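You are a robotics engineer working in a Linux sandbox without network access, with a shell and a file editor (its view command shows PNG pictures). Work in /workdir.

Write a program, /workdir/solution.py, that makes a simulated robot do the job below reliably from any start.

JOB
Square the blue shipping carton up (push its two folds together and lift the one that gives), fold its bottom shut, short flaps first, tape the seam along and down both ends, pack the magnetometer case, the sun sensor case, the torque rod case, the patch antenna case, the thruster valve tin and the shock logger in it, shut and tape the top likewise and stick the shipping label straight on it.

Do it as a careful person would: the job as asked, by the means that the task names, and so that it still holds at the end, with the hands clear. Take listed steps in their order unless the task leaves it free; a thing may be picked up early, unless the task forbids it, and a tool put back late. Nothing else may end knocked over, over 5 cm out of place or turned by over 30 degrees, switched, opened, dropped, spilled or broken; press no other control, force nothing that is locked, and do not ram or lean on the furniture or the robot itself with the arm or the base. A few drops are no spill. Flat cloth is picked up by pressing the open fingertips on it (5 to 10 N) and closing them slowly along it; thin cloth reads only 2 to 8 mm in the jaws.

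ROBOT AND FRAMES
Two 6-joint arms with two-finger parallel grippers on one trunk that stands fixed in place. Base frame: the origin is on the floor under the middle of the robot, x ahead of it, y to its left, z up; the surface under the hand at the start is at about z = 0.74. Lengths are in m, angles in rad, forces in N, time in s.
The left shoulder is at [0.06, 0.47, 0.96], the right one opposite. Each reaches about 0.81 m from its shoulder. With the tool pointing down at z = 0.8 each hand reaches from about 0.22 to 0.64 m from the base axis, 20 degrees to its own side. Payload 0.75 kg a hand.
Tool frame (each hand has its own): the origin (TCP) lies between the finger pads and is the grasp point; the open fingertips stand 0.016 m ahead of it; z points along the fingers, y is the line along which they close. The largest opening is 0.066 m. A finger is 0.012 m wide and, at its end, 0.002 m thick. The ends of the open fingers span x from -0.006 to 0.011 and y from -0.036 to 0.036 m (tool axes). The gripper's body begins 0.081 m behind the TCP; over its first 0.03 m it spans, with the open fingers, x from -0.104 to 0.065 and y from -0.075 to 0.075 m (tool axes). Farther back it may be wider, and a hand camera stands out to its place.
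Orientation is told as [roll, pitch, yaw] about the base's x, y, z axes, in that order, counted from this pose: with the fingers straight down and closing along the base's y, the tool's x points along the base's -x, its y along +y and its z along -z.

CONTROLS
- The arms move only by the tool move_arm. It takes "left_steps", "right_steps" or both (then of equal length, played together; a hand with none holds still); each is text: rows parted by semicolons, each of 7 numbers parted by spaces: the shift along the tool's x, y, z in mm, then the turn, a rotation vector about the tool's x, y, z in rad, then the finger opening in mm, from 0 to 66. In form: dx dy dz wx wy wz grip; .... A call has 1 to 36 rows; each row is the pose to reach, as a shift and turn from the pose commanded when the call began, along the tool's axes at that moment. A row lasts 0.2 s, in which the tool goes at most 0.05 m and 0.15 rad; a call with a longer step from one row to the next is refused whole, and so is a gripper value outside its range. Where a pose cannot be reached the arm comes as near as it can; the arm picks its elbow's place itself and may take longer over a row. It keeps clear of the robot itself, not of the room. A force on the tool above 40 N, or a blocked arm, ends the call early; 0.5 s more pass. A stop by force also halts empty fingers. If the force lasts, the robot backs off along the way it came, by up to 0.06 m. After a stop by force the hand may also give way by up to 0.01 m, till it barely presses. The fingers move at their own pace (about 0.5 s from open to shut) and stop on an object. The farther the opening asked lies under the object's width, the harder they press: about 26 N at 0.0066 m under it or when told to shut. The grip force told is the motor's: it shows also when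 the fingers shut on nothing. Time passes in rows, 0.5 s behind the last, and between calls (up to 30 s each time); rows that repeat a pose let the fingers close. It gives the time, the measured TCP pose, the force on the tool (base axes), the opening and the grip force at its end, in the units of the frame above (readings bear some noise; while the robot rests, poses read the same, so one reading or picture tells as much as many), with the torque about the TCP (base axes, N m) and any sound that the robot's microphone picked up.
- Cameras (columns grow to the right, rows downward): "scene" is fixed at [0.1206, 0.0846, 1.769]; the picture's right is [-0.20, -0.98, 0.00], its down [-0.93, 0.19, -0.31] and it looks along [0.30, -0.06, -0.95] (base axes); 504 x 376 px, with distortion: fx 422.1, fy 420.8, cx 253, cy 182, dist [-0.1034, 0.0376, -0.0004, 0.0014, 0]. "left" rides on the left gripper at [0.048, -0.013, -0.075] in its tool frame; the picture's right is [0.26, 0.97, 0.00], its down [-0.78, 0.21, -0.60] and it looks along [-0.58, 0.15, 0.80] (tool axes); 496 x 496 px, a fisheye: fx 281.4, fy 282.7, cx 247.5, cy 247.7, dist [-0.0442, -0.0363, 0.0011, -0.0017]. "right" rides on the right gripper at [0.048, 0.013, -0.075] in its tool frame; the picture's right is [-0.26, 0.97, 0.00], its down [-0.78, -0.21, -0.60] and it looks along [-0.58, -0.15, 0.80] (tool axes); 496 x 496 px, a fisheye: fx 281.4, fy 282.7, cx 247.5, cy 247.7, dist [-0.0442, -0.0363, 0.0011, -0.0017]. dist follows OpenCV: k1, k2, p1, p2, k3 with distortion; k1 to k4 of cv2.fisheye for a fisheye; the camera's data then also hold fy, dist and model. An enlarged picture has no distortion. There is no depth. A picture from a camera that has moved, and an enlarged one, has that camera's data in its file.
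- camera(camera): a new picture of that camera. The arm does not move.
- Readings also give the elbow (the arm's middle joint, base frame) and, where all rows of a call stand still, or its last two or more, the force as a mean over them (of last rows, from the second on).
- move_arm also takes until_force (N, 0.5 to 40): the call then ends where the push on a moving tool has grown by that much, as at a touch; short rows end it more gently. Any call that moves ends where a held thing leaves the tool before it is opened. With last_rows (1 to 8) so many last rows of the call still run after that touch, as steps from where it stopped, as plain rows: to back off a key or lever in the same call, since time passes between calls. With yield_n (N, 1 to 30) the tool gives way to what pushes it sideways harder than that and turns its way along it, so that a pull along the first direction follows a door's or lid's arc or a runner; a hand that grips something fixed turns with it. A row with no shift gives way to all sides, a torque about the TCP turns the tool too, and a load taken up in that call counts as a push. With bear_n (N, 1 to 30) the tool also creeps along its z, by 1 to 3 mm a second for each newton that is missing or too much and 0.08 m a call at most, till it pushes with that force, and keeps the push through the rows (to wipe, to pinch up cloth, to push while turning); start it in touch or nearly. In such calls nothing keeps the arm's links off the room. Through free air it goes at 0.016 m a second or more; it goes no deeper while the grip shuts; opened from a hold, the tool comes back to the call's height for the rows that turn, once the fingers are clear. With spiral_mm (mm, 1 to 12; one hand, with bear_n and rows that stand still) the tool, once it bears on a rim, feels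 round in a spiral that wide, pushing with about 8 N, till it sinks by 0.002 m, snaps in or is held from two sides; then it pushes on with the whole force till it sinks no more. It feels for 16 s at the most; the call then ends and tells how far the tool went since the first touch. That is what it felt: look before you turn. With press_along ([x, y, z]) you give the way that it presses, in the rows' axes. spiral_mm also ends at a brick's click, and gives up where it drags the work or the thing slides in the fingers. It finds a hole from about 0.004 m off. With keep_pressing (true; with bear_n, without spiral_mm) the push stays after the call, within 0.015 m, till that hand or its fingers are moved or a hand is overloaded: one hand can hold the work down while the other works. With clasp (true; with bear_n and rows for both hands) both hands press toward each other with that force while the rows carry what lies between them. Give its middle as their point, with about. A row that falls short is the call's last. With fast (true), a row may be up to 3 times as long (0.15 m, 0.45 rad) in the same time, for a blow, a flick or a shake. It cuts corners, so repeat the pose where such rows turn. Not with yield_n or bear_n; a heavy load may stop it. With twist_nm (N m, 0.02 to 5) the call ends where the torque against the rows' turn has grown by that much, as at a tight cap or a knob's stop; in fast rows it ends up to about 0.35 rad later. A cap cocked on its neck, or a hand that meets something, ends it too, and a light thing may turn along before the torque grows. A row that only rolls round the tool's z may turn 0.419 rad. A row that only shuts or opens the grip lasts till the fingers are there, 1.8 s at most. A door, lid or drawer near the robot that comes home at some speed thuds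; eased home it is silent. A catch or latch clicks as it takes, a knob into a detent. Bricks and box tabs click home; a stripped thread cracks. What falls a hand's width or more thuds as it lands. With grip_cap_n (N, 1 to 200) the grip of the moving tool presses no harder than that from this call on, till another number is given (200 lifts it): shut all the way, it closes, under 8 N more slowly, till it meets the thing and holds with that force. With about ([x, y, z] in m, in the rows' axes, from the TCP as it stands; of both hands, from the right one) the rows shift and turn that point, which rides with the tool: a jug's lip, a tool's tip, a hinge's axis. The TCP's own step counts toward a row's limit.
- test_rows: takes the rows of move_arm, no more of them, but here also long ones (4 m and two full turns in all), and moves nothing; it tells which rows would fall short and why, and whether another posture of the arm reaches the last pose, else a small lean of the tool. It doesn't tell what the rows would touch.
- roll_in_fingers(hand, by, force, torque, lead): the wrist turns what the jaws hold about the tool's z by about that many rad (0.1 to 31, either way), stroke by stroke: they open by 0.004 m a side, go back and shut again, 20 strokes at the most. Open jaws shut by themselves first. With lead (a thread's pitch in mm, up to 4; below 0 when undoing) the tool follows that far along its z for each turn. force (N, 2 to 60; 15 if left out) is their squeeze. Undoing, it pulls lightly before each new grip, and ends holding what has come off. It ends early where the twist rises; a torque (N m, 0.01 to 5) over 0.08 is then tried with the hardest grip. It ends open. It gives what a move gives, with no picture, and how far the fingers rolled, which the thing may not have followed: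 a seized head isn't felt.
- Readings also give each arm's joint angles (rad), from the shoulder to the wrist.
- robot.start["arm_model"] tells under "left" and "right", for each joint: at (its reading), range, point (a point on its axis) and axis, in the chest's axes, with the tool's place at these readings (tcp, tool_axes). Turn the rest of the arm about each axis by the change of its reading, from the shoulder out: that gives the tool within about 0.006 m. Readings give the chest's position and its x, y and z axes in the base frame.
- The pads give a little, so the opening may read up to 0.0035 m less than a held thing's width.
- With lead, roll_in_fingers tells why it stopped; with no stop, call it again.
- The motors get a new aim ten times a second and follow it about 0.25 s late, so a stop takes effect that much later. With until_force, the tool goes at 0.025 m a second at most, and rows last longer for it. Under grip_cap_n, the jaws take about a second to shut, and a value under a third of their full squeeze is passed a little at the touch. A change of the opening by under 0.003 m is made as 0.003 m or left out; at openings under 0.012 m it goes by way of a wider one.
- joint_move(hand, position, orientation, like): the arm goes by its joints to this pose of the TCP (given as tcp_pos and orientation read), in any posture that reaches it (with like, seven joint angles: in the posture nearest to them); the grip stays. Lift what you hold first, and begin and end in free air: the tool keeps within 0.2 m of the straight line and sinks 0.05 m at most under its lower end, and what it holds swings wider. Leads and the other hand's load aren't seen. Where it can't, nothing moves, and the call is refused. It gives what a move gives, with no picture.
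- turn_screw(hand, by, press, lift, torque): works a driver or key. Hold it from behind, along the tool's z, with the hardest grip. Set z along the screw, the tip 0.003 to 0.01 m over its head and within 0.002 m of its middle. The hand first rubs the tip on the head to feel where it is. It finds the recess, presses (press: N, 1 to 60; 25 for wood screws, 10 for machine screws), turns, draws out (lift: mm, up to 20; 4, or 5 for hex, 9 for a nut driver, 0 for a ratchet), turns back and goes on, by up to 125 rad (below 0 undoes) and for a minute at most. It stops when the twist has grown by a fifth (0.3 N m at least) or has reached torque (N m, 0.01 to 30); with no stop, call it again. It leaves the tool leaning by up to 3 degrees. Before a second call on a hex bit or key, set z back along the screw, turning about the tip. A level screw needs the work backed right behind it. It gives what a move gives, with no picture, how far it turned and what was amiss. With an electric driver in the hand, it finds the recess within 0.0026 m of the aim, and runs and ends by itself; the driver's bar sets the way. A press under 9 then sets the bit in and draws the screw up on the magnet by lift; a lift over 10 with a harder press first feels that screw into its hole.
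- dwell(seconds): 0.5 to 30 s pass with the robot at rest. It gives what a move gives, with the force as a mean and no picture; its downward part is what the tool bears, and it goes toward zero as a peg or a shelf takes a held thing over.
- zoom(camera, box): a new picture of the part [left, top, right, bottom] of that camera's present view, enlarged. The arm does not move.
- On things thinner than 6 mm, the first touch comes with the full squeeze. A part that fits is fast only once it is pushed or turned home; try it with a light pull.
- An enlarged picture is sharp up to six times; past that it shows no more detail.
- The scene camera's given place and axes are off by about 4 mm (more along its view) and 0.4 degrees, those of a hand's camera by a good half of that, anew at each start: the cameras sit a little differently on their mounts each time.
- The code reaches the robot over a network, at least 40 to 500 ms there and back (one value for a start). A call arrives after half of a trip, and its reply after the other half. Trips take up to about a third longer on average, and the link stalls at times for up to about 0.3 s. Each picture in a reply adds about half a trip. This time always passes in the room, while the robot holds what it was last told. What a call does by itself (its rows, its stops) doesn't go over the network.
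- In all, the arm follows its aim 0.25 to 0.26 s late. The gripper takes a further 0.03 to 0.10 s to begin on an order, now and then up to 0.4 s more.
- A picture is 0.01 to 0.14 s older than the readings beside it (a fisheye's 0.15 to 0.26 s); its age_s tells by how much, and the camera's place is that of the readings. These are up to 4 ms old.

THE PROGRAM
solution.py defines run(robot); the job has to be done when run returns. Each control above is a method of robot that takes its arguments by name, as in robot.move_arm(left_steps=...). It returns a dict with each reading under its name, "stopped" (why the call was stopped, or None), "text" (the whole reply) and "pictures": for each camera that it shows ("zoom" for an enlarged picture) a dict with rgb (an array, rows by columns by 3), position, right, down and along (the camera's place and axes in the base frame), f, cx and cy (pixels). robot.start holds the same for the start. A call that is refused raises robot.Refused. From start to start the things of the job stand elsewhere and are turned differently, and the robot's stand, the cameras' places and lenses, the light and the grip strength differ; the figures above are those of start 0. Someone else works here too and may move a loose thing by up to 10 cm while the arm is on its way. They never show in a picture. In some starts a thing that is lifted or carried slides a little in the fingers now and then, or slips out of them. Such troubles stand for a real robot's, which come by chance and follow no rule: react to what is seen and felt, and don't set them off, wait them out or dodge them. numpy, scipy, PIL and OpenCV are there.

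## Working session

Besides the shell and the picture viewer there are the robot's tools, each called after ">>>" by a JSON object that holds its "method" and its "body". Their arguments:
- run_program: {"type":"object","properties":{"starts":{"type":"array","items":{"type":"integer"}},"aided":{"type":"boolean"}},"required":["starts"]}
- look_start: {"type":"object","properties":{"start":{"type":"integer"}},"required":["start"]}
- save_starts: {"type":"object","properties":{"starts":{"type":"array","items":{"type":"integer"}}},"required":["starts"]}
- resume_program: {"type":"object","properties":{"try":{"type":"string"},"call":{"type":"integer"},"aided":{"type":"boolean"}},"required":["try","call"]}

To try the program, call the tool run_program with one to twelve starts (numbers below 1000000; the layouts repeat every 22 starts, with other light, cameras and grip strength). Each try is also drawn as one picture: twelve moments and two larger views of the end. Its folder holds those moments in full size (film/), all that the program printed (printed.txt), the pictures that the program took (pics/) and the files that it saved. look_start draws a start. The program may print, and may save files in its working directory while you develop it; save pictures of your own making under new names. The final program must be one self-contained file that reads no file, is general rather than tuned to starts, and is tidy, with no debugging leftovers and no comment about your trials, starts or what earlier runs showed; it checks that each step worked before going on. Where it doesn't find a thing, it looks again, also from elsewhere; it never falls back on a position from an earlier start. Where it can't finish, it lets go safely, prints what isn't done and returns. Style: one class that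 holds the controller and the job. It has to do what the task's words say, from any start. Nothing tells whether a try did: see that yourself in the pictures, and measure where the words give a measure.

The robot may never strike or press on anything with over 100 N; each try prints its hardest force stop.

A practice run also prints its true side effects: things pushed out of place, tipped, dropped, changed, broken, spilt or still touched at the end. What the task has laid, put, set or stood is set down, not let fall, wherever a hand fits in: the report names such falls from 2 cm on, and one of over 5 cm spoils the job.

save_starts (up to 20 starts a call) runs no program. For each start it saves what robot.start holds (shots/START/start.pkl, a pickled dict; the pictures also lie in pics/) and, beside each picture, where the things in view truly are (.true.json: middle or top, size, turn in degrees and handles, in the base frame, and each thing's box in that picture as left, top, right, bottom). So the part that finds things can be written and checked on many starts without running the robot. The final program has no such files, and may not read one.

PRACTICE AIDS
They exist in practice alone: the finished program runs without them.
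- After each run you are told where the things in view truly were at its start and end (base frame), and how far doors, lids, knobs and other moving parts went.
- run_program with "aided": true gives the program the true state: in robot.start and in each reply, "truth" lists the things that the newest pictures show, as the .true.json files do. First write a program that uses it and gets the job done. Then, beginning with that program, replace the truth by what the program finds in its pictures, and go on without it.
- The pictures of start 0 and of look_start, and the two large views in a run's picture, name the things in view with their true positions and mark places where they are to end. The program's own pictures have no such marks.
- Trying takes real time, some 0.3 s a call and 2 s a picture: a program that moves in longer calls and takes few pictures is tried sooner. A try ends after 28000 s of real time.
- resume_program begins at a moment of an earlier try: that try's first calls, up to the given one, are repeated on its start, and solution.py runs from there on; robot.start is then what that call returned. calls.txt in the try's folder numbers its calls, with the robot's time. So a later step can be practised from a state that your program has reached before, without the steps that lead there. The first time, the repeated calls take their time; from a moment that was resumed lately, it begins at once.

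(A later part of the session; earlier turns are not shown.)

```bash
cd /workdir/src; cat 00_head.py 05_shapes.py
```

```text
"""Square up, tape, pack and label a shipping carton with two arms.

Poses are 4 x 4 matrices in the base frame. A hand's pose is that of the point between its fingertips.
"""
import itertools
import math
import re

import cv2
import numpy as np
from scipy.sparse.csgraph import dijkstra
from scipy.spatial.distance import cdist
from scipy.spatial.transform import Rotation

LEFT, RIGHT = HANDS = ("left", "right")
OTHER, SIDES = {LEFT: RIGHT, RIGHT: LEFT}, ((LEFT, 1), (RIGHT, -1))
UP = np.array([0.0, 0.0, 1.0])
TABLE = 0.74
rad = math.radians


class Failed(Exception):
    """A step of the job could not be done."""


# ---------------------------------------------------------------- geometry

def vec(*values):
    return np.array(values, float)


def unit(v):
    return np.asarray(v, float) / np.linalg.norm(v, axis=-1, keepdims=True)


def heading(angle):
    return vec(math.cos(angle), math.sin(angle), 0)


def azimuth(v):
    return math.atan2(v[1], v[0])


def wrap(angle, period=2 * math.pi):
    return (angle + period / 2) % period - period / 2


def rot(rotvec):
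    return cv2.Rodrigues(np.asarray(rotvec, float))[0]


def rotvec(R):
    return Rotation.from_matrix(R).as_rotvec()


def pose(p=(0, 0, 0), R=None):
    T = np.eye(4)
    T[:3, 3] = p
    if R is not None:
        T[:3, :3] = R
    return T


def facing(p, z, x=None, y=None):
    """The pose at p with this z axis and with its x or y axis as near as can be to the one given."""
    z = unit(z)
    x = unit(np.cross(y if x is None else np.cross(z, x), z))
    return pose(p, np.column_stack([x, np.cross(z, x), z]))


def upright(p, yaw):
    return pose(p, rot(UP * yaw))


def apply(T, points):
    return np.asarray(points, float) @ T[:3, :3].T + T[:3, 3]


def inverse(T):
    return pose(-T[:3, :3].T @ T[:3, 3], T[:3, :3].T)


def shifted(T, by):
    return pose(by) @ T


def backed(T, by):
    """The hand pose drawn back along its fingers."""
    return T @ pose((0, 0, -by))


def pitched(degrees):
    return pose(R=rot((0, rad(degrees), 0)))


def rolled(degrees):
    return pose(R=rot((rad(degrees), 0, 0)))


def turned(T, by, about):
    R = rot(by)
    return pose(about - R @ about, R) @ T


def blend(A, B, t):
    return pose(A[:3, 3] + (B[:3, 3] - A[:3, 3]) * t, A[:3, :3] @ rot(rotvec(A[:3, :3].T @ B[:3, :3]) * t))


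def pointing(p, toward, tilt, **axis):
    """A hand at p whose fingers point down, but tilted by so many degrees toward a level direction."""
    return facing(p, toward * math.sin(rad(tilt)) - UP * math.cos(rad(tilt)), **axis)


def apart(A, B):
    """Distance and angle between two poses."""
    return np.linalg.norm(B[:3, 3] - A[:3, 3]), np.linalg.norm(rotvec(A[:3, :3].T @ B[:3, :3]))


# ---------------------------------------------------------------- the arms
# Joints: azimuth, shoulder, elbow, forearm roll, wrist bend, tool roll; right-handed on both arms.

SHOULDER = {LEFT: vec(0.06, 0.47, 0.96), RIGHT: vec(0.06, -0.47, 0.96)}
JOINT_SIGN = {LEFT: vec(-1, 1, 1, -1, 1, -1), RIGHT: np.ones(6)}
JOINT_LOW = vec(-3.054, -1.815, 0.035, -3.054, -1.833, -3.054)
JOINT_HIGH = vec(3.054, 1.222, 3.107, 3.054, 2.199, 3.054)
PARK = {LEFT: vec(1, -0.75, 2.2, 0, 1.55, 0), RIGHT: vec(-1, -0.75, 2.2, 0, 1.55, 0)}
SWING = vec(0.5, 0.5, 0.4, 0.2, 0.2, 0.15)  # about how far each joint moves the hand, in m a rad
UPPER_ARM, FOREARM, HAND, TIP = vec(0.06, 0, 0.3), 0.3, 0.2157, 0.016
FINGERS_DOWN = np.diag([-1.0, 1.0, -1.0])
OPEN = 0.066
COMPLIANCE = vec(0.0062, 0.005, 0.0045, 0.011, 0.008, 0.05)  # rad a N m
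NO_LOAD = (0, (0, 0, 0))


def chain(hand, q):
    """The fingertip pose, and a point on and the axis of each joint."""
    R, frames = np.eye(3), []
    for angle, axis in zip(q, np.eye(3)[[2, 1, 1, 2, 1, 2]]):
        R = R @ rot(axis * angle)
        frames.append((R, R @ axis))
    elbow = SHOULDER[hand] + frames[1][0] @ UPPER_ARM
    wrist = elbow + frames[2][0][:, 2] * FOREARM
    points = np.array([SHOULDER[hand], SHOULDER[hand], elbow, wrist, wrist, wrist])
    return pose(wrist + R[:, 2] * HAND, R), points, np.array([axis for _, axis in frames])


def forward(hand, q):
    return chain(hand, q)[0]


def joint_room(q):
    return min((q - JOINT_LOW).min(), (JOINT_HIGH - q).min())


def spare_reach(hand, T):
    return np.linalg.norm(UPPER_ARM) + FOREARM - math.dist(backed(T, HAND)[:3, 3], SHOULDER[hand])


def postures(hand, T):
    """The two sets of joint angles that give a fingertip pose, or none if it is too far or too near."""
    w = backed(T, HAND)[:3, 3] - SHOULDER[hand]
    d, upper, crank = np.linalg.norm(w), np.linalg.norm(UPPER_ARM), math.atan2(UPPER_ARM[0], UPPER_ARM[2])
    if not 0.1 < d < upper + FOREARM - 0.003:
        return []
    shoulder = math.atan2(math.hypot(w[0], w[1]), w[2]) - crank
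    shoulder -= math.acos((upper ** 2 + d ** 2 - FOREARM ** 2) / (2 * upper * d))
    elbow = math.pi + crank - math.acos((upper ** 2 + FOREARM ** 2 - d ** 2) / (2 * upper * FOREARM))
    M = (rot(UP * azimuth(w)) @ rot((0, shoulder + elbow, 0))).T @ T[:3, :3]
    q = vec(azimuth(w), shoulder, elbow, math.atan2(M[1, 2], M[0, 2]), math.acos(np.clip(M[2, 2], -1, 1)),
            math.atan2(M[2, 1], -M[2, 0]))
    return sorted([q, wrap(q * vec(1, 1, 1, 1, -1, 1) + vec(0, 0, 0, math.pi, 0, math.pi))], key=lambda q: abs(q[3]))


def solve(hand, T, near=None):
    """Joint angles within their limits for a fingertip pose, nearest to the ones given, or None."""
    if near is None:
        return next((q for q in postures(hand, T) if joint_room(q) > 0.12), None)
    q = min((near + wrap(q - near) for q in postures(hand, T)), key=lambda q: np.abs(q - near).sum(), default=None)
    return q if q is not None and joint_room(q) > 0.03 else None


def rehearse(hand, poses, gap=None, start=None, least=0):
    """How easily an arm follows poses, from 0 (not at all) to 1, and the joint angles to begin with.

    What counts is the least of its room in the joints, its spare reach, the bend of its wrist and its gap to things.
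    """
    best, steps = (0, None), [(poses[0], True)]
    for A, B in zip(poses, poses[1:]):
        parts = 1 + int(np.dot(apart(A, B), (16, 4)))
        steps += [(blend(A, B, k / parts), False) for k in range(1, parts)] + [(B, True)]
    for q in postures(hand, poses[0]) if start is None else [start]:
        first, ease = q, 1 - 0.01 * np.abs(q[3::2]).sum()
        for T, key in steps:
            q = solve(hand, T, q)
            if q is None:
                break
            ease = min(ease, joint_room(q) / 0.3, spare_reach(hand, T) / 0.04, q[4] * np.sign(first[4]) / 0.25,
                       gap(q) / 0.02 if gap and key else 1)
            if ease <= max(best[0], least):
                break
        else:
            best = ease, first
    return best


def drag(hand, q, side, load):
    """How far each motor's aim has to lead its joint to bear the arm's weight and a load, and to beat friction."""
    T, points, axes = chain(hand, q)
    masses = (((points[1] + points[2]) / 2, 1.2, 2), ((points[2] + points[3]) / 2, 0.9, 3), (points[3], 0.5, 4),
              (apply(T, (-0.01, 0, 0.08 - HAND)), 0.9, 6))
    weight = sum((np.cross(at - points, -9.81 * mass * UP) * axes).sum(1) * (np.arange(6) < borne_by)
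                 for at, mass, borne_by in masses)
    carried = (np.cross(apply(T, load[1]) - points, -9.81 * load[0] * UP) * axes).sum(1)
    friction = vec(2.7, 10 + 0.85 * abs(weight[1]) + 2.5 * abs(carried[1]), 9.6, 3.2, 4.8, 3.6)
    return (friction * side - vec(0, 2.3, 1.4, 11, 6, 0) * weight) / 1000 - vec(0, 0.0049, 0.0105, 0, 0, 0) * carried



# ---------------------------------------------------------------- shapes
# The robot is a set of balls (x, y, z, radius). A thing is a set of boxes, each its middle and three half edges.

CORNERS = np.array([(x, y, z) for x in (-1, 1) for y in (-1, 1) for z in (-1, 1)])
EDGES = np.array([(a, b) for a in range(8) for b in range(a) if a ^ b in (1, 2, 4)])


def beads(*capsules):
    """Balls strung closely along capsules that are given as (from, to, radius)."""
    return np.array([[*p, r] for a, b, r in capsules
                     for p in np.linspace(a, b, 1 + math.ceil(math.dist(a, b) / max(r, 0.012)))])


def box(middle, size):
    return np.array([[middle, *np.diag(size) / 2]], float)


def placed(T, boxes):
    return np.concatenate([apply(T, boxes[:, :1]), boxes[:, 1:] @ T[:3, :3].T], axis=1)


def drum(middle, radius, height, sides=24):
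    slat = box((0, 0, 0), (2 * radius * math.cos(math.pi / sides / 2), 2 * math.pi * radius / sides, height))
    return np.vstack([placed(upright(middle, 2 * math.pi * k / sides), slat) for k in range(sides // 2)])


def corners(boxes):
    return boxes[:, :1] + CORNERS @ boxes[:, 1:]


def resting_on(T, like):
    """A pose at the place and the turn on the level of one pose, and at the height and the tilt of another."""
    turn = T[:3, :3] @ like[:3, :3].T
    return pose((*T[:2, 3], like[2, 3]), rot(UP * math.atan2(turn[1, 0] - turn[0, 1], turn[0, 0] + turn[1, 1])) @ like[:3, :3])


def balls_round(boxes, radius=0.012):
    """Balls along the edges of boxes."""
    return beads(*[(a, b, radius) for a, b in corners(boxes)[:, EDGES].reshape(-1, 2, 3)]) * (1, 1, 1, 0.3)


def clearance(balls, boxes):
    half = np.linalg.norm(boxes[:, 1:], axis=2)
    axes = boxes[:, 1:] / half[..., None]
    local = (balls[:, :3] @ axes.reshape(-1, 3).T).reshape(len(balls), -1, 3) - (axes * boxes[:, :1]).sum(2)
    return (np.linalg.norm(np.maximum(np.abs(local) - half, 0), axis=2) - balls[:, 3:]).min()


FINGER = beads(*[((0, 0.001, -0.006), (side * 0.013, 0.009, -0.045), 0.007) for side in (-1, 1)],
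               *[((side * 0.017, 0.013, -0.064), (side * 0.01, 0.012, -0.085), 0.012) for side in (-1, 1)])
RAIL = corners(box((0, 0, -0.107), (0.035, 0.148, 0.021)))[0]
PALM = np.vstack([np.c_[RAIL, [0.001] * 8],
                  beads(*[((x, -0.063, -0.107), (x, 0.063, -0.107), 0.012) for x in (-0.007, 0.007)],
                        ((0, 0, -0.135), (0, 0, -0.2), 0.037), ((-0.04, 0, -0.145), (-0.084, 0, -0.13), 0.029),
                        ((0.055, -0.016, -0.102), (0.055, 0.016, -0.102), 0.014))])


def finger_balls(opening):
    finger = FINGER + (0, opening / 2, 0, 0)
    return np.vstack([finger, finger * (1, -1, 1, 1)])


def arm_balls(hand, q, opening, *held):
    """The fingers, the rest of the gripper, what it holds, and the arm."""
    T, (shoulder, _, elbow, wrist, _, _), _ = chain(hand, q)
    near = np.vstack([finger_balls(opening), PALM, *held])
    links = np.vstack([np.linspace(shoulder, elbow, 7), np.linspace(elbow, wrist, 9)])
    return np.vstack([np.c_[apply(T, near[:, :3]), near[:, 3]], np.c_[links, [0.06] * 8 + [0.04] * 8]])


# The carton's frame lies in its middle, x along its length and z toward the flaps that are worked on.
# Its sides are counted from the long one at -y, anticlockwise. Flaps are at 0 when straight and at 90 degrees when shut.
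CARD, LENGTH, WIDTH, FLAP = 0.0035, 0.24, 0.17, 0.0855
HINGE, SLOT = (0.0505, 0.047), (0.0024, 0.004)
SQUARE, TOP, FLOOR = rad(90), HINGE[0] + CARD / 2, CARD / 2 - HINGE[1]
ACROSS = [(x, y, yaw) for x, yaw in ((0, 90), (0.03, 90), (0, 105), (0, 75), (0.07, 90)) for y in (0, -0.04, 0.04, -0.08, -0.12, -0.16)]
ASLANT = [(x, y, yaw) for x, yaw in ((0, 145), (0, 135), (0.03, 135), (0.03, 145), (-0.025, 145), (0.03, 125), (0.06, 130))
          for y in (-0.1, -0.13, -0.07, -0.16, -0.19)]
ASTRIDE, CLASP = 0.036, 0.06  # the openings with which the fingers span a fold and hold the carton


def carton_boxes(shear, upper, lower):
    side = WIDTH * heading(shear)
    nooks = np.array([vec(x * LENGTH, 0, 0) + y * side for x, y in ((-1, -1), (1, -1), (1, 1), (-1, 1))]) / 2
    boxes = []
    for i, (a, b) in enumerate(zip(nooks, np.roll(nooks, -1, 0))):
        along = unit(b - a)
        out = vec(along[1], -along[0], 0)
        middle = (a + b + out * CARD) / 2
        boxes.append([middle, (b - a) / 2 + along * 0.001, UP * HINGE[i % 2], out * CARD / 2])
        for z, angle in ((UP, upper[i]), (-UP, lower)):
            flap = (z * math.cos(angle) - out * math.sin(angle)) * FLAP / 2
            boxes.append([middle + z * HINGE[i % 2] + flap, (b - a) / 2 - along * SLOT[i % 2], flap,
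                          (out * math.cos(angle) + z * math.sin(angle)) * CARD / 2])
    return np.array(boxes)


CARTON, GUN, TAPE, LABEL = "carton", "tape gun", "tape", "shipping label"
ITEMS = {"magnetometer case": (0.075, 0.05, 0.028), "sun sensor case": (0.07, 0.045, 0.026),
         "torque rod case": (0.1, 0.028, 0.028), "patch antenna case": (0.055, 0.052, 0.022),
         "thruster valve tin": (0.048, 0.048, 0.032), "shock logger": (0.06, 0.036, 0.02)}
MAGNETOMETER, SUN_SENSOR, ROD, ANTENNA, TIN, LOGGER = ITEMS
SLOTS = {MAGNETOMETER: (-0.074, -0.036), SUN_SENSOR: (0.007, -0.036), ANTENNA: (0.079, -0.036),
         ROD: (-0.062, 0.028), TIN: (0.02, 0.033), LOGGER: (0.081, 0.03)}
PITCHES = (0, -12, 12, -24, 24, -36, -45)
LABEL_SIZE = (0.114, 0.076, 0.0004)
ROLL, ROLLER, NOSE = vec(0.037, 0.01, 0), vec(0.141, -0.049, 0), vec(0.145, -0.05, -0.029)
GUN_GRASP, GUN_PITCH = facing((-0.046, -0.0175, -0.01), -UP, x=(1, 0, 0)), 50
GUN_HOLD = turned(GUN_GRASP, (0, -rad(GUN_PITCH), 0), backed(GUN_GRASP, TIP)[:3, 3])
SHAPES = {name: box((0, 0, 0), size) for name, size in ITEMS.items()}
SHAPES[TIN] = drum((0, 0, 0), ITEMS[TIN][0] / 2, ITEMS[TIN][2])
SHAPES[LABEL] = box((0, 0, 0), LABEL_SIZE)
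SHAPES[GUN] = np.vstack([box((-0.0866, -0.017, 0.001), (0.13, 0.0185, 0.03)), drum(ROLL, 0.053, 0.0535),
                         drum(ROLLER, 0.0115, 0.0565, 8),
                         placed(upright((0.092, 0.016, 0), rad(-61)), box((0, 0, 0), (0.078, 0.001, 0.053))),
                         placed(upright((0.13, -0.029, 0), rad(-29)), box((0, 0, 0), (0.045, 0.001, 0.053)))])
OUTLINES = {**SHAPES, **{name: box((0, 0, 0), np.subtract(size, 0.0016)) for name, size in ITEMS.items()},
            TIN: drum((0, 0, ITEMS[TIN][2] / 2 - 0.0005), ITEMS[TIN][0] / 2, 0.001)}
HEIGHTS = {GUN: 0.029, LABEL: 0.075, **{name: size[2] / 2 for name, size in ITEMS.items()}}
FEEDER = box((0.028, 0, -0.039), (0.125, 0.125, 0.074))
PLATFORM = np.vstack([box((-0.12, 0, 0.533), (0.6, 1.4, 0.6)), box((-0.27, 0, 1.3), (0.16, 0.16, 1))])
WORKTOP = ((0.2, -0.72), (0.85, 0.72))


def ways_to_lie(name):
    """The poses in which a thing that falls may come to rest on the table."""
    turns = {GUN: [pitched(-21.6) @ rolled(-90), pitched(-6.7) @ rolled(90), rolled(180)], TIN: []}
    turns = [pose(), *turns.get(name, [rolled(90), pitched(90)])]
    return [shifted(T, UP * (TABLE - corners(placed(T, SHAPES[name]))[..., 2].min())) for T in turns]
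```

```bash
cd /workdir/src; cat 30_motion.py
```

```text
class Packer:
    """The controller and the job."""

    def __init__(self, robot):
        self.robot = robot
        self.reading = robot.start
        self.state = np.zeros(sum(len(spread) for spread in SPREADS.values()))
        self.doubt = np.diag(np.concatenate(list(SPREADS.values())) ** 2)
        self.base, self.lower_flaps, self.gun_place, self.edge, self.ease = {}, 0, None, None, 0
        self.fixtures = {"platform": PLATFORM, "table": box((0.7, 0, TABLE - 0.1), (1.1, 2.4, 0.2))}
        self.holding, self.held = dict.fromkeys(HANDS), {hand: [] for hand in HANDS}
        self.grip = {hand: OPEN for hand in HANDS}
        self.load = {hand: NO_LOAD for hand in HANDS}
        self.sent, self.joints, self.side, self.stance = {}, {}, {}, {}
        self.holds, self.taken_from, self.fallen, self.heard = {GUN: GUN_HOLD}, {}, set(), []
        self.skew = 0
        self.lenses = robot.start["pictures"]
        self.mounts = {hand: inverse(self.read_pose(hand)) @ camera_pose(self.lenses[hand]) for hand in HANDS}
        self.random = np.random.default_rng(0)
        for hand in HANDS:
            self.hold_still(hand)

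    # ------------------------------------------------------------ moving

    def call(self, control, **arguments):
        reply = getattr(self.robot, control)(**arguments)
        if "left_tcp_pos" in reply:
            self.reading = reply
        self.heard += re.findall(r"\b(?:rip|snap|thud)\b", reply["text"])
        return reply

    def read_pose(self, hand):
        R = Rotation.from_euler("xyz", self.reading[hand + "_orientation"]).as_matrix() @ FINGERS_DOWN
        return backed(pose(self.reading[hand + "_tcp_pos"], R), -TIP)

    def read_joints(self, hand):
        q = np.delete(self.reading[hand + "_joint angles"], 2) * JOINT_SIGN[hand]
        exact = solve(hand, self.read_pose(hand), q)
        return q if exact is None else exact

    def hold_still(self, hand):
        """Command the hand to stay where it is, so that the pose that further rows start from is known."""
        q = self.joints[hand] = self.read_joints(hand)
        self.side[hand] = np.zeros(6)
        self.sent[hand] = forward(hand, q + drag(hand, q, self.side[hand], self.load[hand]))
        T = backed(self.sent[hand], TIP)
        self.call("joint_move", hand=hand, position=T[:3, 3].tolist(), like=np.insert(q * JOINT_SIGN[hand], 2, 0).tolist(),
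                  orientation=Rotation.from_matrix(T[:3, :3] @ FINGERS_DOWN).as_euler("xyz").tolist())

    def offsets(self, hand):
        return self.state[PART["zero", hand]] + self.state[PART["play", hand]]

    def at(self, hand):
        """Where the hand truly is."""
        return forward(hand, self.read_joints(hand) + self.offsets(hand))

    def aim(self, hand):
        """Where the hand was last told to be."""
        return forward(hand, self.joints[hand] + self.offsets(hand))

    def lag(self, hand):
        """How far something holds the fingertips off their aim."""
        return self.at(hand)[:3, 3] - self.aim(hand)[:3, 3]

    def gap(self, hand):
        return self.reading[hand + "_finger_gap"]

    def send(self, rows, **options):
        """Play rows of (joint angles, opening) for one hand or both. Tells whether they ran to their end."""
        aims = {}
        for hand in rows:
            aims[hand] = [(self.sent[hand], self.grip[hand])]
            for q, opening in rows[hand]:
                self.side[hand] = np.clip(self.side[hand] + (q - self.joints[hand]) / 0.0015, -1, 1)
                self.joints[hand], self.grip[hand] = q, opening
                aims[hand].append((forward(hand, q + drag(hand, q, self.side[hand], self.load[hand])), opening))
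        fine = {hand: [] for hand in rows}
        for i in range(len(aims[hand]) - 1):
            steps = [apart(backed(a[i][0], TIP), backed(a[i + 1][0], TIP)) for a in aims.values()]
            parts = 1 + int((np.array(steps) / (0.048, 0.145)).max())
            for hand, a in aims.items():
                fine[hand] += [(blend(a[i][0], a[i + 1][0], (k + 1) / parts), a[i + 1][1]) for k in range(parts)]
        for first in range(0, len(fine[hand]), 36):
            text = {}
            for hand in rows:
                origin, lines = inverse(backed(self.sent[hand], TIP)), []
                for T, opening in fine[hand][first:first + 36]:
                    step = origin @ backed(T, TIP)
                    numbers = [*step[:3, 3] * 1000, *rotvec(step[:3, :3]), min(opening, OPEN) * 1000]
                    lines.append(" ".join(f"{n:.5f}" for n in numbers))
                    self.sent[hand] = T
                text[hand + "_steps"] = "; ".join(lines)
            reply = self.call("move_arm", **text, **options)
            stopped = reply["stopped"] or "out of reach" in reply["text"]
            for hand in HANDS if reply["stopped"] else rows if stopped else ():
                self.hold_still(hand)
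            for hand, name in self.holding.items():
                if name and ("left the tool" in str(stopped) if name == LABEL else self.gap(hand) < 0.008):
                    self.lose(hand)
            if stopped:
                return False
        return True

    def move(self, paths, speed=0.15, rest=0, **options):
        """Lead one hand or both through key poses, each a pose or a pair of pose and opening."""
        keys = {}
        for hand, path in paths.items():
            keys[hand] = [(self.aim(hand), self.grip[hand])]
            for key in path if isinstance(path, list) else [path]:
                keys[hand].append(key if isinstance(key, tuple) else (key, keys[hand][-1][1]))
        rows = {hand: [(self.joints[hand], None)] for hand in paths}
        for i in range(len(keys[hand]) - 1):
            steps = np.array([apart(k[i][0], k[i + 1][0]) for k in keys.values()])
            parts = 1 + int((steps / (0.2 * speed, min(0.125, 1.2 * speed))).max())
            for part in range(parts):
                goals = {hand: self.joints_for(hand, blend(k[i][0], k[i + 1][0], (part + 1) / parts), rows[hand][-1][0])
                         for hand, k in keys.items()}
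                shoulder = max(abs(q[1] - rows[hand][-1][0][1]) for hand, q in goals.items())
                for hand, q in goals.items():
                    between = np.linspace(rows[hand][-1][0], q, 2 + int(shoulder / (0.4 * speed + 0.002)))
                    rows[hand] += [(q, keys[hand][i + 1][1]) for q in between[1:]]
        return self.send({hand: r[1:] + r[-1:] * rest for hand, r in rows.items()}, **options)

    def joints_for(self, hand, T, near):
        """What the joints have to read for the hand to be at a pose."""
        q = solve(hand, T, near + self.offsets(hand))
        if q is None:
            raise Failed(f"the {hand} hand can't reach {np.round(T[:3, 3], 2)}")
        return q - self.offsets(hand)

    def pressing(self, hand, T, force):
        """The aim that makes the soft arm push with a force while its fingertips are at a pose."""
        q = solve(hand, T, self.posture(hand))
        if q is None:
            return T
        _, points, axes = chain(hand, q)
        return forward(hand, q + COMPLIANCE * (np.cross(T[:3, 3] - points, force) * axes).sum(1))

    def set_grip(self, openings, **options):
        return self.send({hand: [(self.joints[hand], g)] * 3 for hand, g in openings.items()}, **options)

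    def hold(self, hand, name, hold):
        """Note that a hand, at a pose in a thing's frame, has taken that thing up."""
        self.holding[hand], self.holds[name] = name, hold
        self.held[hand] = [balls_round(placed(inverse(hold), SHAPES[name]))]
        self.taken_from.setdefault(name, self.where(name))
        del self.base[name]

    def lose(self, hand):
        name = self.holding[hand]
        self.expect(name, resting_on(self.at(hand) @ inverse(self.holds[name]), self.taken_from[name]))
        self.fallen.add(name)
        self.let_go(hand, 0.04)
        raise Failed(f"the {name} slipped out of the {hand} hand")

    def let_go(self, hand, opening):
        self.taken_from.pop(self.holding[hand], None)
        self.holding[hand], self.held[hand], self.load[hand] = None, [], NO_LOAD
        self.set_grip({hand: opening}, grip_cap_n=200)

    # ------------------------------------------------------------ finding a way

    def surroundings(self, *but):
        """The boxes of all that is known to stand about, save the things named."""
        return np.vstack([boxes for name, boxes in self.fixtures.items() if name not in but]
                         + [self.boxes(name) for name in self.base if name not in but])

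    def posture(self, hand):
        return self.joints[hand] + self.offsets(hand)

    def room(self, hand, *but, opening=None, laden=True):
        """A function that tells how far the arm, at some joint angles, keeps from all but the things or the arm named."""
        boxes, other = self.surroundings(*but), OTHER[hand]
        other = arm_balls(other, PARK[other] if other in but else self.posture(other), self.grip[other], *self.held[other])

        def gap(q):
            balls = arm_balls(hand, q, self.grip[hand] if opening is None else opening, *self.held[hand] * laden)
            return min(clearance(balls, boxes), (cdist(balls[:, :3], other[:, :3]) - balls[:, 3:] - other[:, 3]).min())
        return gap

    def way(self, hand, goal, opening, margin):
        """The shortest clear way to some joint angles that is found among postures round its two ends."""
        start, gap = self.posture(hand), self.room(hand, opening=opening)
        ends = [(forward(hand, q), q, gap(q)) for q in (start, goal)]

        def clear(q):
            T = forward(hand, q)
            needed = min(margin, *[own - 0.004 + 6 * margin * np.dot(apart(T, end), (1, 0.1)) for end, _, own in ends])
            return joint_room(q) > 0.03 and gap(q) > needed

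        def stops():
            for end, q, _ in ends:
                for by in (0.06, 0.12, 0.2):
                    for T in (backed(end, by), shifted(end, UP * by), shifted(backed(end, by), UP * by)):
                        yield solve(hand, T, q)
            for _ in range(60):
                q = start + (goal - start) * self.random.random()
                q[:3] += (PARK[hand] - q)[:3] * self.random.random(3) ** 2
                yield q + self.random.normal(0, 0.2, 6)

        nodes, checked, more = [start, goal], {}, stops()
        while True:
            cost = cdist(np.multiply(nodes, SWING), np.multiply(nodes, SWING)) + 0.05
            for pair, good in checked.items():
                cost[pair] *= good
            before, route = dijkstra(cost, indices=0, return_predecessors=True)[1], [1]
            while route[0] > 0:
                route.insert(0, before[route[0]])
            if route[0] < 0:
                fresh = [q for q in more if q is not None and clear(q)]
                if not fresh:
                    return None
                nodes += fresh
                continue
            for pair in zip(route, route[1:]):
                if pair not in checked:
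                    checked[pair] = all(map(clear, np.linspace(*[nodes[i] for i in pair], 3 + int(cost[pair] / 0.02))))
                if not checked[pair]:
                    break
            else:
                return [nodes[i] for i in route]

    def travel(self, hand, goal, opening=None, near=None, speed=0.2):
        """Take the hand through free air to a pose or to joint angles."""
        q = goal if np.ndim(goal) == 1 else solve(hand, goal, near)
        opening = self.grip[hand] if opening is None else opening
        ways = (self.way(hand, q, opening, margin) for margin in (0.035, 0.025, 0.018, 0.012) if q is not None)
        way = next(filter(None, ways), None)
        if not way:
            raise Failed(f"there is no clear way for the {hand} hand")
        self.forget(("play", hand))
        rows = []
        for a, b in zip(way, way[1:]):
            poses = [forward(hand, q) for q in np.linspace(a, b, 9)]
            parts = 1 + int(8 * (np.array(list(map(apart, poses, poses[1:]))) / (0.2 * speed, 0.65 * speed)).max())
            rows += [(q - self.offsets(hand), opening) for q in np.linspace(a, b, parts + 1)[1:]]
        if not self.send({hand: rows}):
            raise Failed(f"the {hand} hand was stopped on its way")

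    def park(self, *hands):
        for hand in hands:
            if np.abs(self.joints[hand] - PARK[hand]).max() > 0.2:
                self.travel(hand, PARK[hand])

    def easiest(self, what, choices, paths, *but, least=0, most=0.9, **hand_as):
        """Of several choices the one whose paths, given for each hand, are easiest; the earlier of equal ones.

        Gives that choice and, for each hand, the joint angles to begin with; self.ease tells how easy it is.
        """
        gaps = {hand: self.room(hand, *HANDS, *but, **hand_as) for hand in HANDS}
        self.ease, best = least, None
        for choice in choices:
            if self.ease >= most:
                break
            tried = {hand: rehearse(hand, poses, gaps[hand], least=self.ease) for hand, poses in paths(choice).items()}
            ease = min(most, *[ease for ease, _ in tried.values()])
            if ease > self.ease * (1.05 if best else 1):
                self.ease, best = ease, (choice, {hand: q for hand, (_, q) in tried.items()})
        if not best:
            raise Failed(f"there is no room to {what}")
        return best

    def ease_of(self, *searches, most=0.9):
        """How easy the hardest of several things is, each given as the choices and paths for easiest()."""
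        try:
            for choices, paths, opening in searches:
                self.easiest("", choices, paths, CARTON, opening=opening, most=most)
                most = self.ease
        except Failed:
            return 0
        return most
```

```bash
cd /workdir/src; cat 40_seeing.py 80_job.py
```

```text
    # ------------------------------------------------------------ seeing

    def forget(self, key, spread=None, value=0):
        """Begin anew with one part of the estimate."""
        part = PART[key]
        self.state[part] = value
        self.doubt[part], self.doubt[:, part] = 0, 0
        self.doubt[part, part] = np.diag(np.square(SPREADS[key] if spread is None else spread))

    def expect(self, name, T, shift=0.03, turn=0.3):
        """Take a thing to lie at about this pose, unsure only of its place and its turn on the level."""
        self.base[name] = T
        self.forget(name, vec(shift, shift, 5 * EXACT, EXACT, EXACT, EXACT if name == TIN else turn))

    def where(self, name, state=None):
        change, T = (self.state if state is None else state)[PART[name]], self.base[name]
        return shifted(turned(T, change[3:], T[:3, 3]), change[:3])

    def boxes(self, name, state=None, seen=False):
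        """A thing's boxes, or those of them whose outline is looked for."""
        T = self.where(name, state)
        if name != CARTON:
            return placed(T, (OUTLINES if seen else SHAPES)[name])
        shear, *upper = (self.state if state is None else state)[PART[FOLDS]]
        boxes = placed(T, carton_boxes(shear, upper, self.lower_flaps))
        boxes[:, 0, 2] += TABLE - corners(boxes)[..., 2].min() + T[2, 3] - self.base[name][2, 3]
        return boxes

    def touches_table(self, hand):
        """Correct the estimate by the hand's lower fingertip lying on the table, unless it is too far off for that."""
        T, points, axes = chain(hand, self.read_joints(hand) + self.offsets(hand))
        tip = min(apply(T, np.outer((-1, 1), (0, self.gap(hand) / 2 + 0.002, 0))), key=lambda p: p[2])
        if abs(TABLE - tip[2]) < 0.005:
            slope = np.zeros(len(self.state))
            slope[PART["zero", hand]] = slope[PART["play", hand]] = np.cross(axes, tip - points)[:, 2]
            gain = self.doubt @ slope / (slope @ self.doubt @ slope + 0.0003 ** 2)
            self.state += gain * (TABLE - tip[2])
            self.doubt -= np.outer(gain, slope @ self.doubt)

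    def true_camera(self, view, state):
        """The pose that the camera of a view truly had, and how the estimate shifts and turns that."""
        camera, T, frame = view["camera"], view["told"], view["told"][:3, :3]
        effect = np.zeros((6, len(state)))
        if camera != SCENE:
            q = view["joints"] + state[PART["zero", camera]] + state[PART["play", camera]]
            hand, points, axes = chain(camera, q)
            T = hand @ inverse(forward(camera, view["joints"])) @ T
            frame = T[:3, :3]
            effect[:, PART["zero", camera]] = effect[:, PART["play", camera]] = np.c_[np.cross(axes, T[:3, 3] - points), axes].T
        effect[:, PART["mount", camera]] = np.kron(np.eye(2), frame)
        mount = state[PART["mount", camera]]
        return T @ pose(mount[:3], rot(mount[3:])), effect

    def view(self, camera, points=None, margin=0.03):
        """An enlarged picture that takes in these points, or all there is to see."""
        lens = self.lenses[camera]
        size = np.array(lens["rgb"].shape[1::-1])
        low, high = np.zeros(2), size - 1.0
        if camera != SCENE:
            self.call("dwell", seconds=0.5)
        if points is not None:
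            T = camera_pose(lens) if camera == SCENE else self.at(camera) @ self.mounts[camera]
            p = apply(inverse(T), np.reshape(points, (-1, 3)))
            pixels = lens_pixels(lens, (p[:, None] + CORNERS * (margin, margin, 0)).reshape(-1, 3))
            middle, half = (pixels.min(0) + pixels.max(0)) / 2, np.maximum(np.ptp(pixels, axis=0) / 2, size / 14)
            low, high = np.clip(middle - half, 0, size - 41), np.clip(middle + half, 40, size - 1)
        picture = self.call("zoom", camera=camera, box=[int(v) for v in (*low, *high)])["pictures"]["zoom"]
        view = dict(camera=camera, rgb=picture["rgb"], told=camera_pose(picture), f=picture["f"],
                    centre=vec(picture["cx"], picture["cy"]), joints=camera in HANDS and self.read_joints(camera))
        view["pose"] = self.true_camera(view, self.state)[0]
        body = {hand: arm_balls(hand, self.read_joints(hand) + self.offsets(hand), self.gap(hand), *self.held[hand])
                for hand in HANDS}
        if camera != SCENE:
            body[camera] = body[camera][:2 * len(FINGER)]
        balls = np.vstack(list(body.values()))
        cubes = np.concatenate([balls[:, None, :3], view["pose"][:3, :3].T * balls[:, 3, None, None]], axis=1)
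        view["hidden"] = silhouette(view, cubes)
        return view

    def fit(self, name, view, reach):
        """Lay a thing's outline on a view. Gives the share of it that fits, the estimate and that one's doubt."""
        free = np.r_[PART[name], PART[FOLDS]] if name == CARTON else np.r_[PART[name]]
        view, state, like = dict(view), self.state.copy(), likeness(name, view)
        known = np.linalg.inv(self.doubt)
        for reach in np.geomspace(max(reach, 0.004), 0.003, 3 + int(reach ** 0.5 * 25)):
            view["pose"], effect = self.true_camera(view, state)
            boxes = self.boxes(name, state, True)
            edge, share, normals = rim(view, boxes)
            if len(edge) < 12:
                return 0, self.state, self.doubt
            points = rim_points(boxes, edge, share)
            local = apply(inverse(view["pose"]), points)
            pixel = local[:, 2] / view["f"]
            miss, in_sight = find_edges(view, like, project(view, points), normals, np.maximum(reach / pixel, 3))
            found, miss = np.isfinite(miss), np.nan_to_num(miss) * pixel
            across = np.c_[normals, -(normals * local[:, :2]).sum(1) / local[:, 2]] @ view["pose"][:3, :3].T
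            slope = -np.c_[across, np.cross(points - view["pose"][:3, 3], across)] @ effect
            for i in free[np.diag(self.doubt)[free] > 2 * EXACT ** 2]:
                nudged = self.boxes(name, state + 1e-5 * (np.arange(len(state)) == i), True)
                slope[:, i] = ((rim_points(nudged, edge, share) - points) * across).sum(1) / 1e-5
            noise, step = np.hypot(0.0015, pixel) + (reach - 0.003) / 2, np.zeros(len(state))
            for _ in range(4):
                weight = found / noise ** 2 / (1 + ((miss - slope @ step) / np.maximum(reach / 3, pixel)) ** 2)
                sureness = known + slope.T * weight @ slope
                step = np.linalg.solve(sureness, slope.T @ (weight * miss) + known @ (self.state - state))
            state += step
        fits = found & (np.abs(miss - slope @ step) < 0.0015 + pixel)
        return fits.sum() / max(in_sight.sum(), 0.35 * len(edge)), state, np.linalg.inv(sureness)

    def see(self, name, camera=SCENE, reach=0.03, enough=0.55):
        """Look at a thing that is about where it is taken to be. Tells whether it was seen there."""
        view = self.view(camera, corners(self.boxes(name)), reach + 0.01)
        share, state, doubt = self.fit(name, view, reach)
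        if share >= enough:
            self.state, self.doubt = state, doubt
        return share >= enough

    def gaze(self, hand, point, distance, lean, roll):
        """Joint angles at which the hand's camera has a point ahead of the fingers; lean is outward and sideways."""
        out = unit((point - SHOULDER[hand]) * (1, 1, 0))
        along = unit(out * math.tan(lean[0]) + np.cross(UP, out) * math.tan(lean[1]) - UP)
        T = facing(point - along * distance, along, x=-rot(UP * roll) @ out)
        return solve(hand, T @ pose((-0.03, 0, 0)))

    def look_from_above(self, hand, point, distance, lean=(0.2, 0), roll=0.0):
        """Bring the hand's camera over a point, leaning outward as far as the reach needs. Tells whether it could."""
        gap = self.room(hand)
        for further, more in itertools.product((0, 0.06, 0.12), (0, 0.2, 0.4, 0.6)):
            q = self.gaze(hand, point, distance + further, (lean[0] + more, lean[1]), roll)
            if q is not None and gap(q) > 0.04:
                self.travel(hand, q)
                return True
        return False

    def scan(self, camera, area, side=0.55):
        """Views of an area of the table, given by two corners, tile by tile."""
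        counts = np.ceil(np.ptp(area, axis=0) / side).astype(int)
        size = np.ptp(area, axis=0) / counts
        tiles = [area[0] + size * index + np.outer((0, 1), size) for index in np.ndindex(*counts)]
        return [(self.view(camera, corners(box((*tile.mean(0), TABLE + 0.04), (*size, 0.08))), 0.05), tile)
                for tile in tiles]

    def seek(self, name, scan):
        """Try the places in a scan that look most like a thing. Tells whether it is at one of them."""
        before = self.state.copy(), self.doubt.copy(), self.base[name]
        turns = np.radians({CARTON: np.arange(-48, 49, 3), GUN: np.arange(0, 360, 4), LABEL: np.arange(-60, 61, 5),
                            TIN: [0]}.get(name, np.arange(0, 180, 10)))
        self.loosen(name)
        places = []
        for T in ways_to_lie(name) if name in self.fallen else [self.where(name)]:
            self.expect(name, T)
            for view, tile in scan:
                found = likely_places(view, likeness(name, view), self.boxes(name, seen=True), T[:3, 3], tile, turns)
                places += [(score, pose((x, y, T[2, 3]), rot(UP * turn) @ T[:3, :3])) for score, x, y, turn in found]
        for _, T in sorted(places, key=lambda place: -place[0])[:4]:
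            self.expect(name, T, 0.015, 0.15)
            if self.see(name, scan[0][0]["camera"], 0.012 if name in (CARTON, GUN) else 0.008):
                self.fallen.discard(name)
                return True
        self.state, self.doubt, self.base[name] = before
        return False

    def find(self, name, area, scan=None):
        """Search an area for a thing: with the scene camera, with the arms out of its way, and from the hands."""
        if self.seek(name, scan or self.scan(SCENE, area)):
            return
        free = [hand for hand in HANDS if not self.held[hand]]
        self.park(*free)
        if self.seek(name, self.scan(SCENE, area, 0.35)) or self.seek(name, self.scan(SCENE, WORKTOP)):
            return
        for point in level_grid(np.add(area[0], 0.1), area[1], 0.2, TABLE).reshape(-1, 3):
            for hand in sorted(free, key=lambda hand: math.dist(SHOULDER[hand], point))[:1]:
                self.park(*[other for other in free if other != hand])
                if self.look_from_above(hand, point, 0.3) and self.seek(name, self.scan(hand, around(point, 0.12))):
                    return
        raise Failed(f"the {name} is nowhere to be seen")

    def check_place(self, name):
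        """Make sure of where a thing is, which someone may have moved. Tells whether it is where it was."""
        T = self.where(name)
        self.loosen(name, 0.005, 0.05)
        if name in self.fallen or not self.see(name, SCENE, 0.012):
            self.find(name, around(T[:3, 3], 0.15))
        return not self.has_moved(name, T)

    def expect_carton(self, T, folds, spread=STANDING):
        """Flaps that have never been folded stand quite straight."""
        straight = np.r_[False, np.abs(folds[1:]) < 15]
        self.expect(CARTON, T, 0.02, 0.1)
        self.forget(FOLDS, np.where(straight, 0.02, spread), np.where(straight, 0, np.radians(folds)))

    def see_guesses(self, guesses, spread=STANDING):
        """Find the carton by the best of some guesses at its pose and at the angles of its shear and its upper flaps."""
        view, fits = self.view(SCENE, [T[:3, 3] for T, _ in guesses], 0.24), []
        for search in (False, True):
            for T, folds in guesses:
                self.expect_carton(T, folds, spread)
                if search:
                    self.seek(CARTON, [(view, around(T[:3, 3], 0.15))])
                fits.append((*self.fit(CARTON, view, 0.01 if search else 0.025), self.base[CARTON]))
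                if fits[-1][0] > 0.78:
                    break
            share, self.state, self.doubt, self.base[CARTON] = max(fits, key=lambda fit: fit[0])
            if share > 0.7:
                return
        self.check_place(CARTON)

    def look_round(self):
        """Make sure of where the loose things lie."""
        names = [name for name in (*ITEMS, GUN) if name in self.base]
        view = self.view(SCENE, [self.where(name)[:3, 3] for name in names], 0.1)
        view["hidden"] |= silhouette(view, self.boxes(CARTON))
        for name in names:
            self.loosen(name, 0.003, 0.03)
            if self.fit(name, view, 0.008)[0] < 0.55:
                self.check_place(name)

    def loosen(self, name, shift=0.03, turn=0.3):
        """Allow that a thing has shifted and turned on the level."""
        self.expect(name, pose((*self.where(name)[:2, 3], self.base[name][2, 3]), self.where(name)[:3, :3]), shift, turn)

    def survey(self):
        """Find all that the job needs, and what stands round it."""
        self.park(*sorted(HANDS, key=lambda hand: abs(self.at(hand)[1, 3]), reverse=True))
        whole = self.view(SCENE, corners(box((0.5, 0, TABLE), (0.75, 1, 0))))
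        self.forget(FOLDS, [0.003] + [EXACT] * 4, (rad(2), 0, 0, 0, 0))
        self.expect(CARTON, facing((0.4, 0, TABLE), (-1, 0, 0), x=(0, 1, 0)))
        middle = np.array(((0.25, -0.35), (0.65, 0.2)))
        self.find(CARTON, middle, [(whole, middle)])
        for names, area in ((ITEMS, ((0.22, -0.25), (0.74, 0.6))), ((GUN, LABEL), ((0.32, -0.68), (0.82, -0.2)))):
            scan = self.scan(SCENE, area)
            for name in names:
                self.expect(name, pose((*np.mean(area, 0), TABLE + HEIGHTS[name])))
                self.find(name, area, scan)
        self.fixtures["feeder"] = placed(self.where(LABEL), FEEDER)
        self.edge = table_edge(whole)
        foot = board_foot(whole, self.surroundings("table", "platform"))
        self.fixtures["board"] = placed(foot @ pitched(20), box((0.05, 0, 0.2), (0.1, 0.52, 0.4)))

    def calibrate(self):
        """Learn where the joints' zero points truly are from each hand's views of the flat carton."""
        for hand, side in SIDES:
            seen = 0
            for along, distance, lean, roll in ((0.05, 0.26, (0.3, 0), 0.9), (0.12, 0.17, (0.1, 0.5), -0.3),
                                                (0, 0.18, (0.7, 0), 0), (0.08, 0.2, (0.2, -0.5), 1.3)):
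                point = apply(self.where(CARTON), (along * side, 0, 0))
                if self.look_from_above(hand, point, distance, (lean[0], lean[1] * side), roll * side):
                    seen += self.see(CARTON, hand, 0.035) or not self.check_place(CARTON) and self.see(CARTON, hand, 0.035)
            self.park(hand)
            if not seen:
                raise Failed(f"the {hand} hand's camera doesn't show the carton")

    def approach(self, name, plan):
        """Bring hands near a thing, as plan() gives their joint angles and openings, and look whether it is still there."""
        for _ in range(4):
            goals = plan()
            for hand, (q, opening) in goals.items():
                self.travel(hand, q, opening)
            before = self.where(name)
            self.loosen(name, 0.004, 0.03)
            seen = [self.see(name, hand, 0.01) for hand in goals]
            if (any(seen) or self.see(name, SCENE, 0.01)) and not self.has_moved(name, before):
                return
            self.park(*goals)
            self.check_place(name)
        raise Failed(f"the {name} isn't where it was seen")

    def has_moved(self, name, before, by=0.014):
        return name in self.fallen or np.dot(apart(before, self.where(name)), (1, 0.05)) > by

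    # ------------------------------------------------------------ the job

    def shut_and_tape(self):
        """Fold the upper flaps, the short ones first, and tape them, going on from where they are seen to be."""
        self.see_carton(self.flaps(), *[(a, 88, b, 88) for a, b in ((0, 0), (48, 48), (90, 48), (48, 90))], (0, 0, 0, 0))
        if self.flaps()[1::2].min() < 76:
            self.fold_short_flaps()
        if self.flaps()[::2].max() < 20:
            self.slide_open(ASLANT, self.ease_of_taping)
        self.fold_long_flaps()
        self.take_gun()
        self.lay_tape()

    def turn_over(self):
        if not self.lower_flaps:
            self.lower_flaps = SQUARE
            self.expect_carton(self.where(CARTON) @ rolled(180), (90, 0, 0, 0, 0))
        self.make_room()
        self.stand_up(self.ease_of_packing)

    def clear_hands(self):
        """Draw the hands back from what they touch, lay down what they hold, and park them."""
        for hand in sorted(HANDS, key=lambda hand: bool(self.holding[hand])):
            name, T = self.holding[hand], self.at(hand)
            if not name and self.reading[hand + "_grip_force"] > 5:
                self.let_go(hand, self.gap(hand) + 0.015)
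            path = [T, backed(T, 0.008), shifted(backed(T, 0.012), UP * 0.06)]
            if T[2, 3] < 1 and rehearse(hand, path, start=self.posture(hand))[0]:
                self.move({hand: path}, 0.06)
            if name == GUN:
                self.lift_gun()
                self.put_gun_back()
            elif name in ITEMS:
                self.put_aside(hand)
            self.park(hand)

    def attempt(self, step, *arguments):
        """Do a step. After a mishap, clear the hands and begin it anew. Tells whether it got done."""
        for again in range(4):
            try:
                if again:
                    self.clear_hands()
                step(*arguments)
                return True
            except (Failed, self.robot.Refused) as mishap:
                print(f"Mishap: {mishap}.")
        return False

    def steps(self):
        return [("find the things", self.survey), ("check the arms by their cameras", self.calibrate),
                ("make room", self.make_room), ("square the carton up", self.square_up),
                ("stand it bottom up", self.stand_up), ("shut and tape its bottom", self.shut_and_tape),
                ("put the tape gun down", self.return_gun), ("turn the carton over", self.turn_over),
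                *[("pack the " + name, self.pack, name) for name in ITEMS],
                ("shut and tape the top", self.shut_and_tape), ("put the tape gun back", self.return_gun),
                ("stick the label on", self.label), ("see that the label is straight", self.check_label)]

    def do_job(self):
        undone, stuck = [], False
        for words, step, *arguments in self.steps():
            if stuck or not self.attempt(step, *arguments):
                undone.append(words)
                stuck = stuck or step != self.return_gun
        self.attempt(self.clear_hands)
        print(f"Not done: {'; '.join(undone)}." if undone else "The carton is packed, taped and labelled.")


def run(robot):
    Packer(robot).do_job()
```

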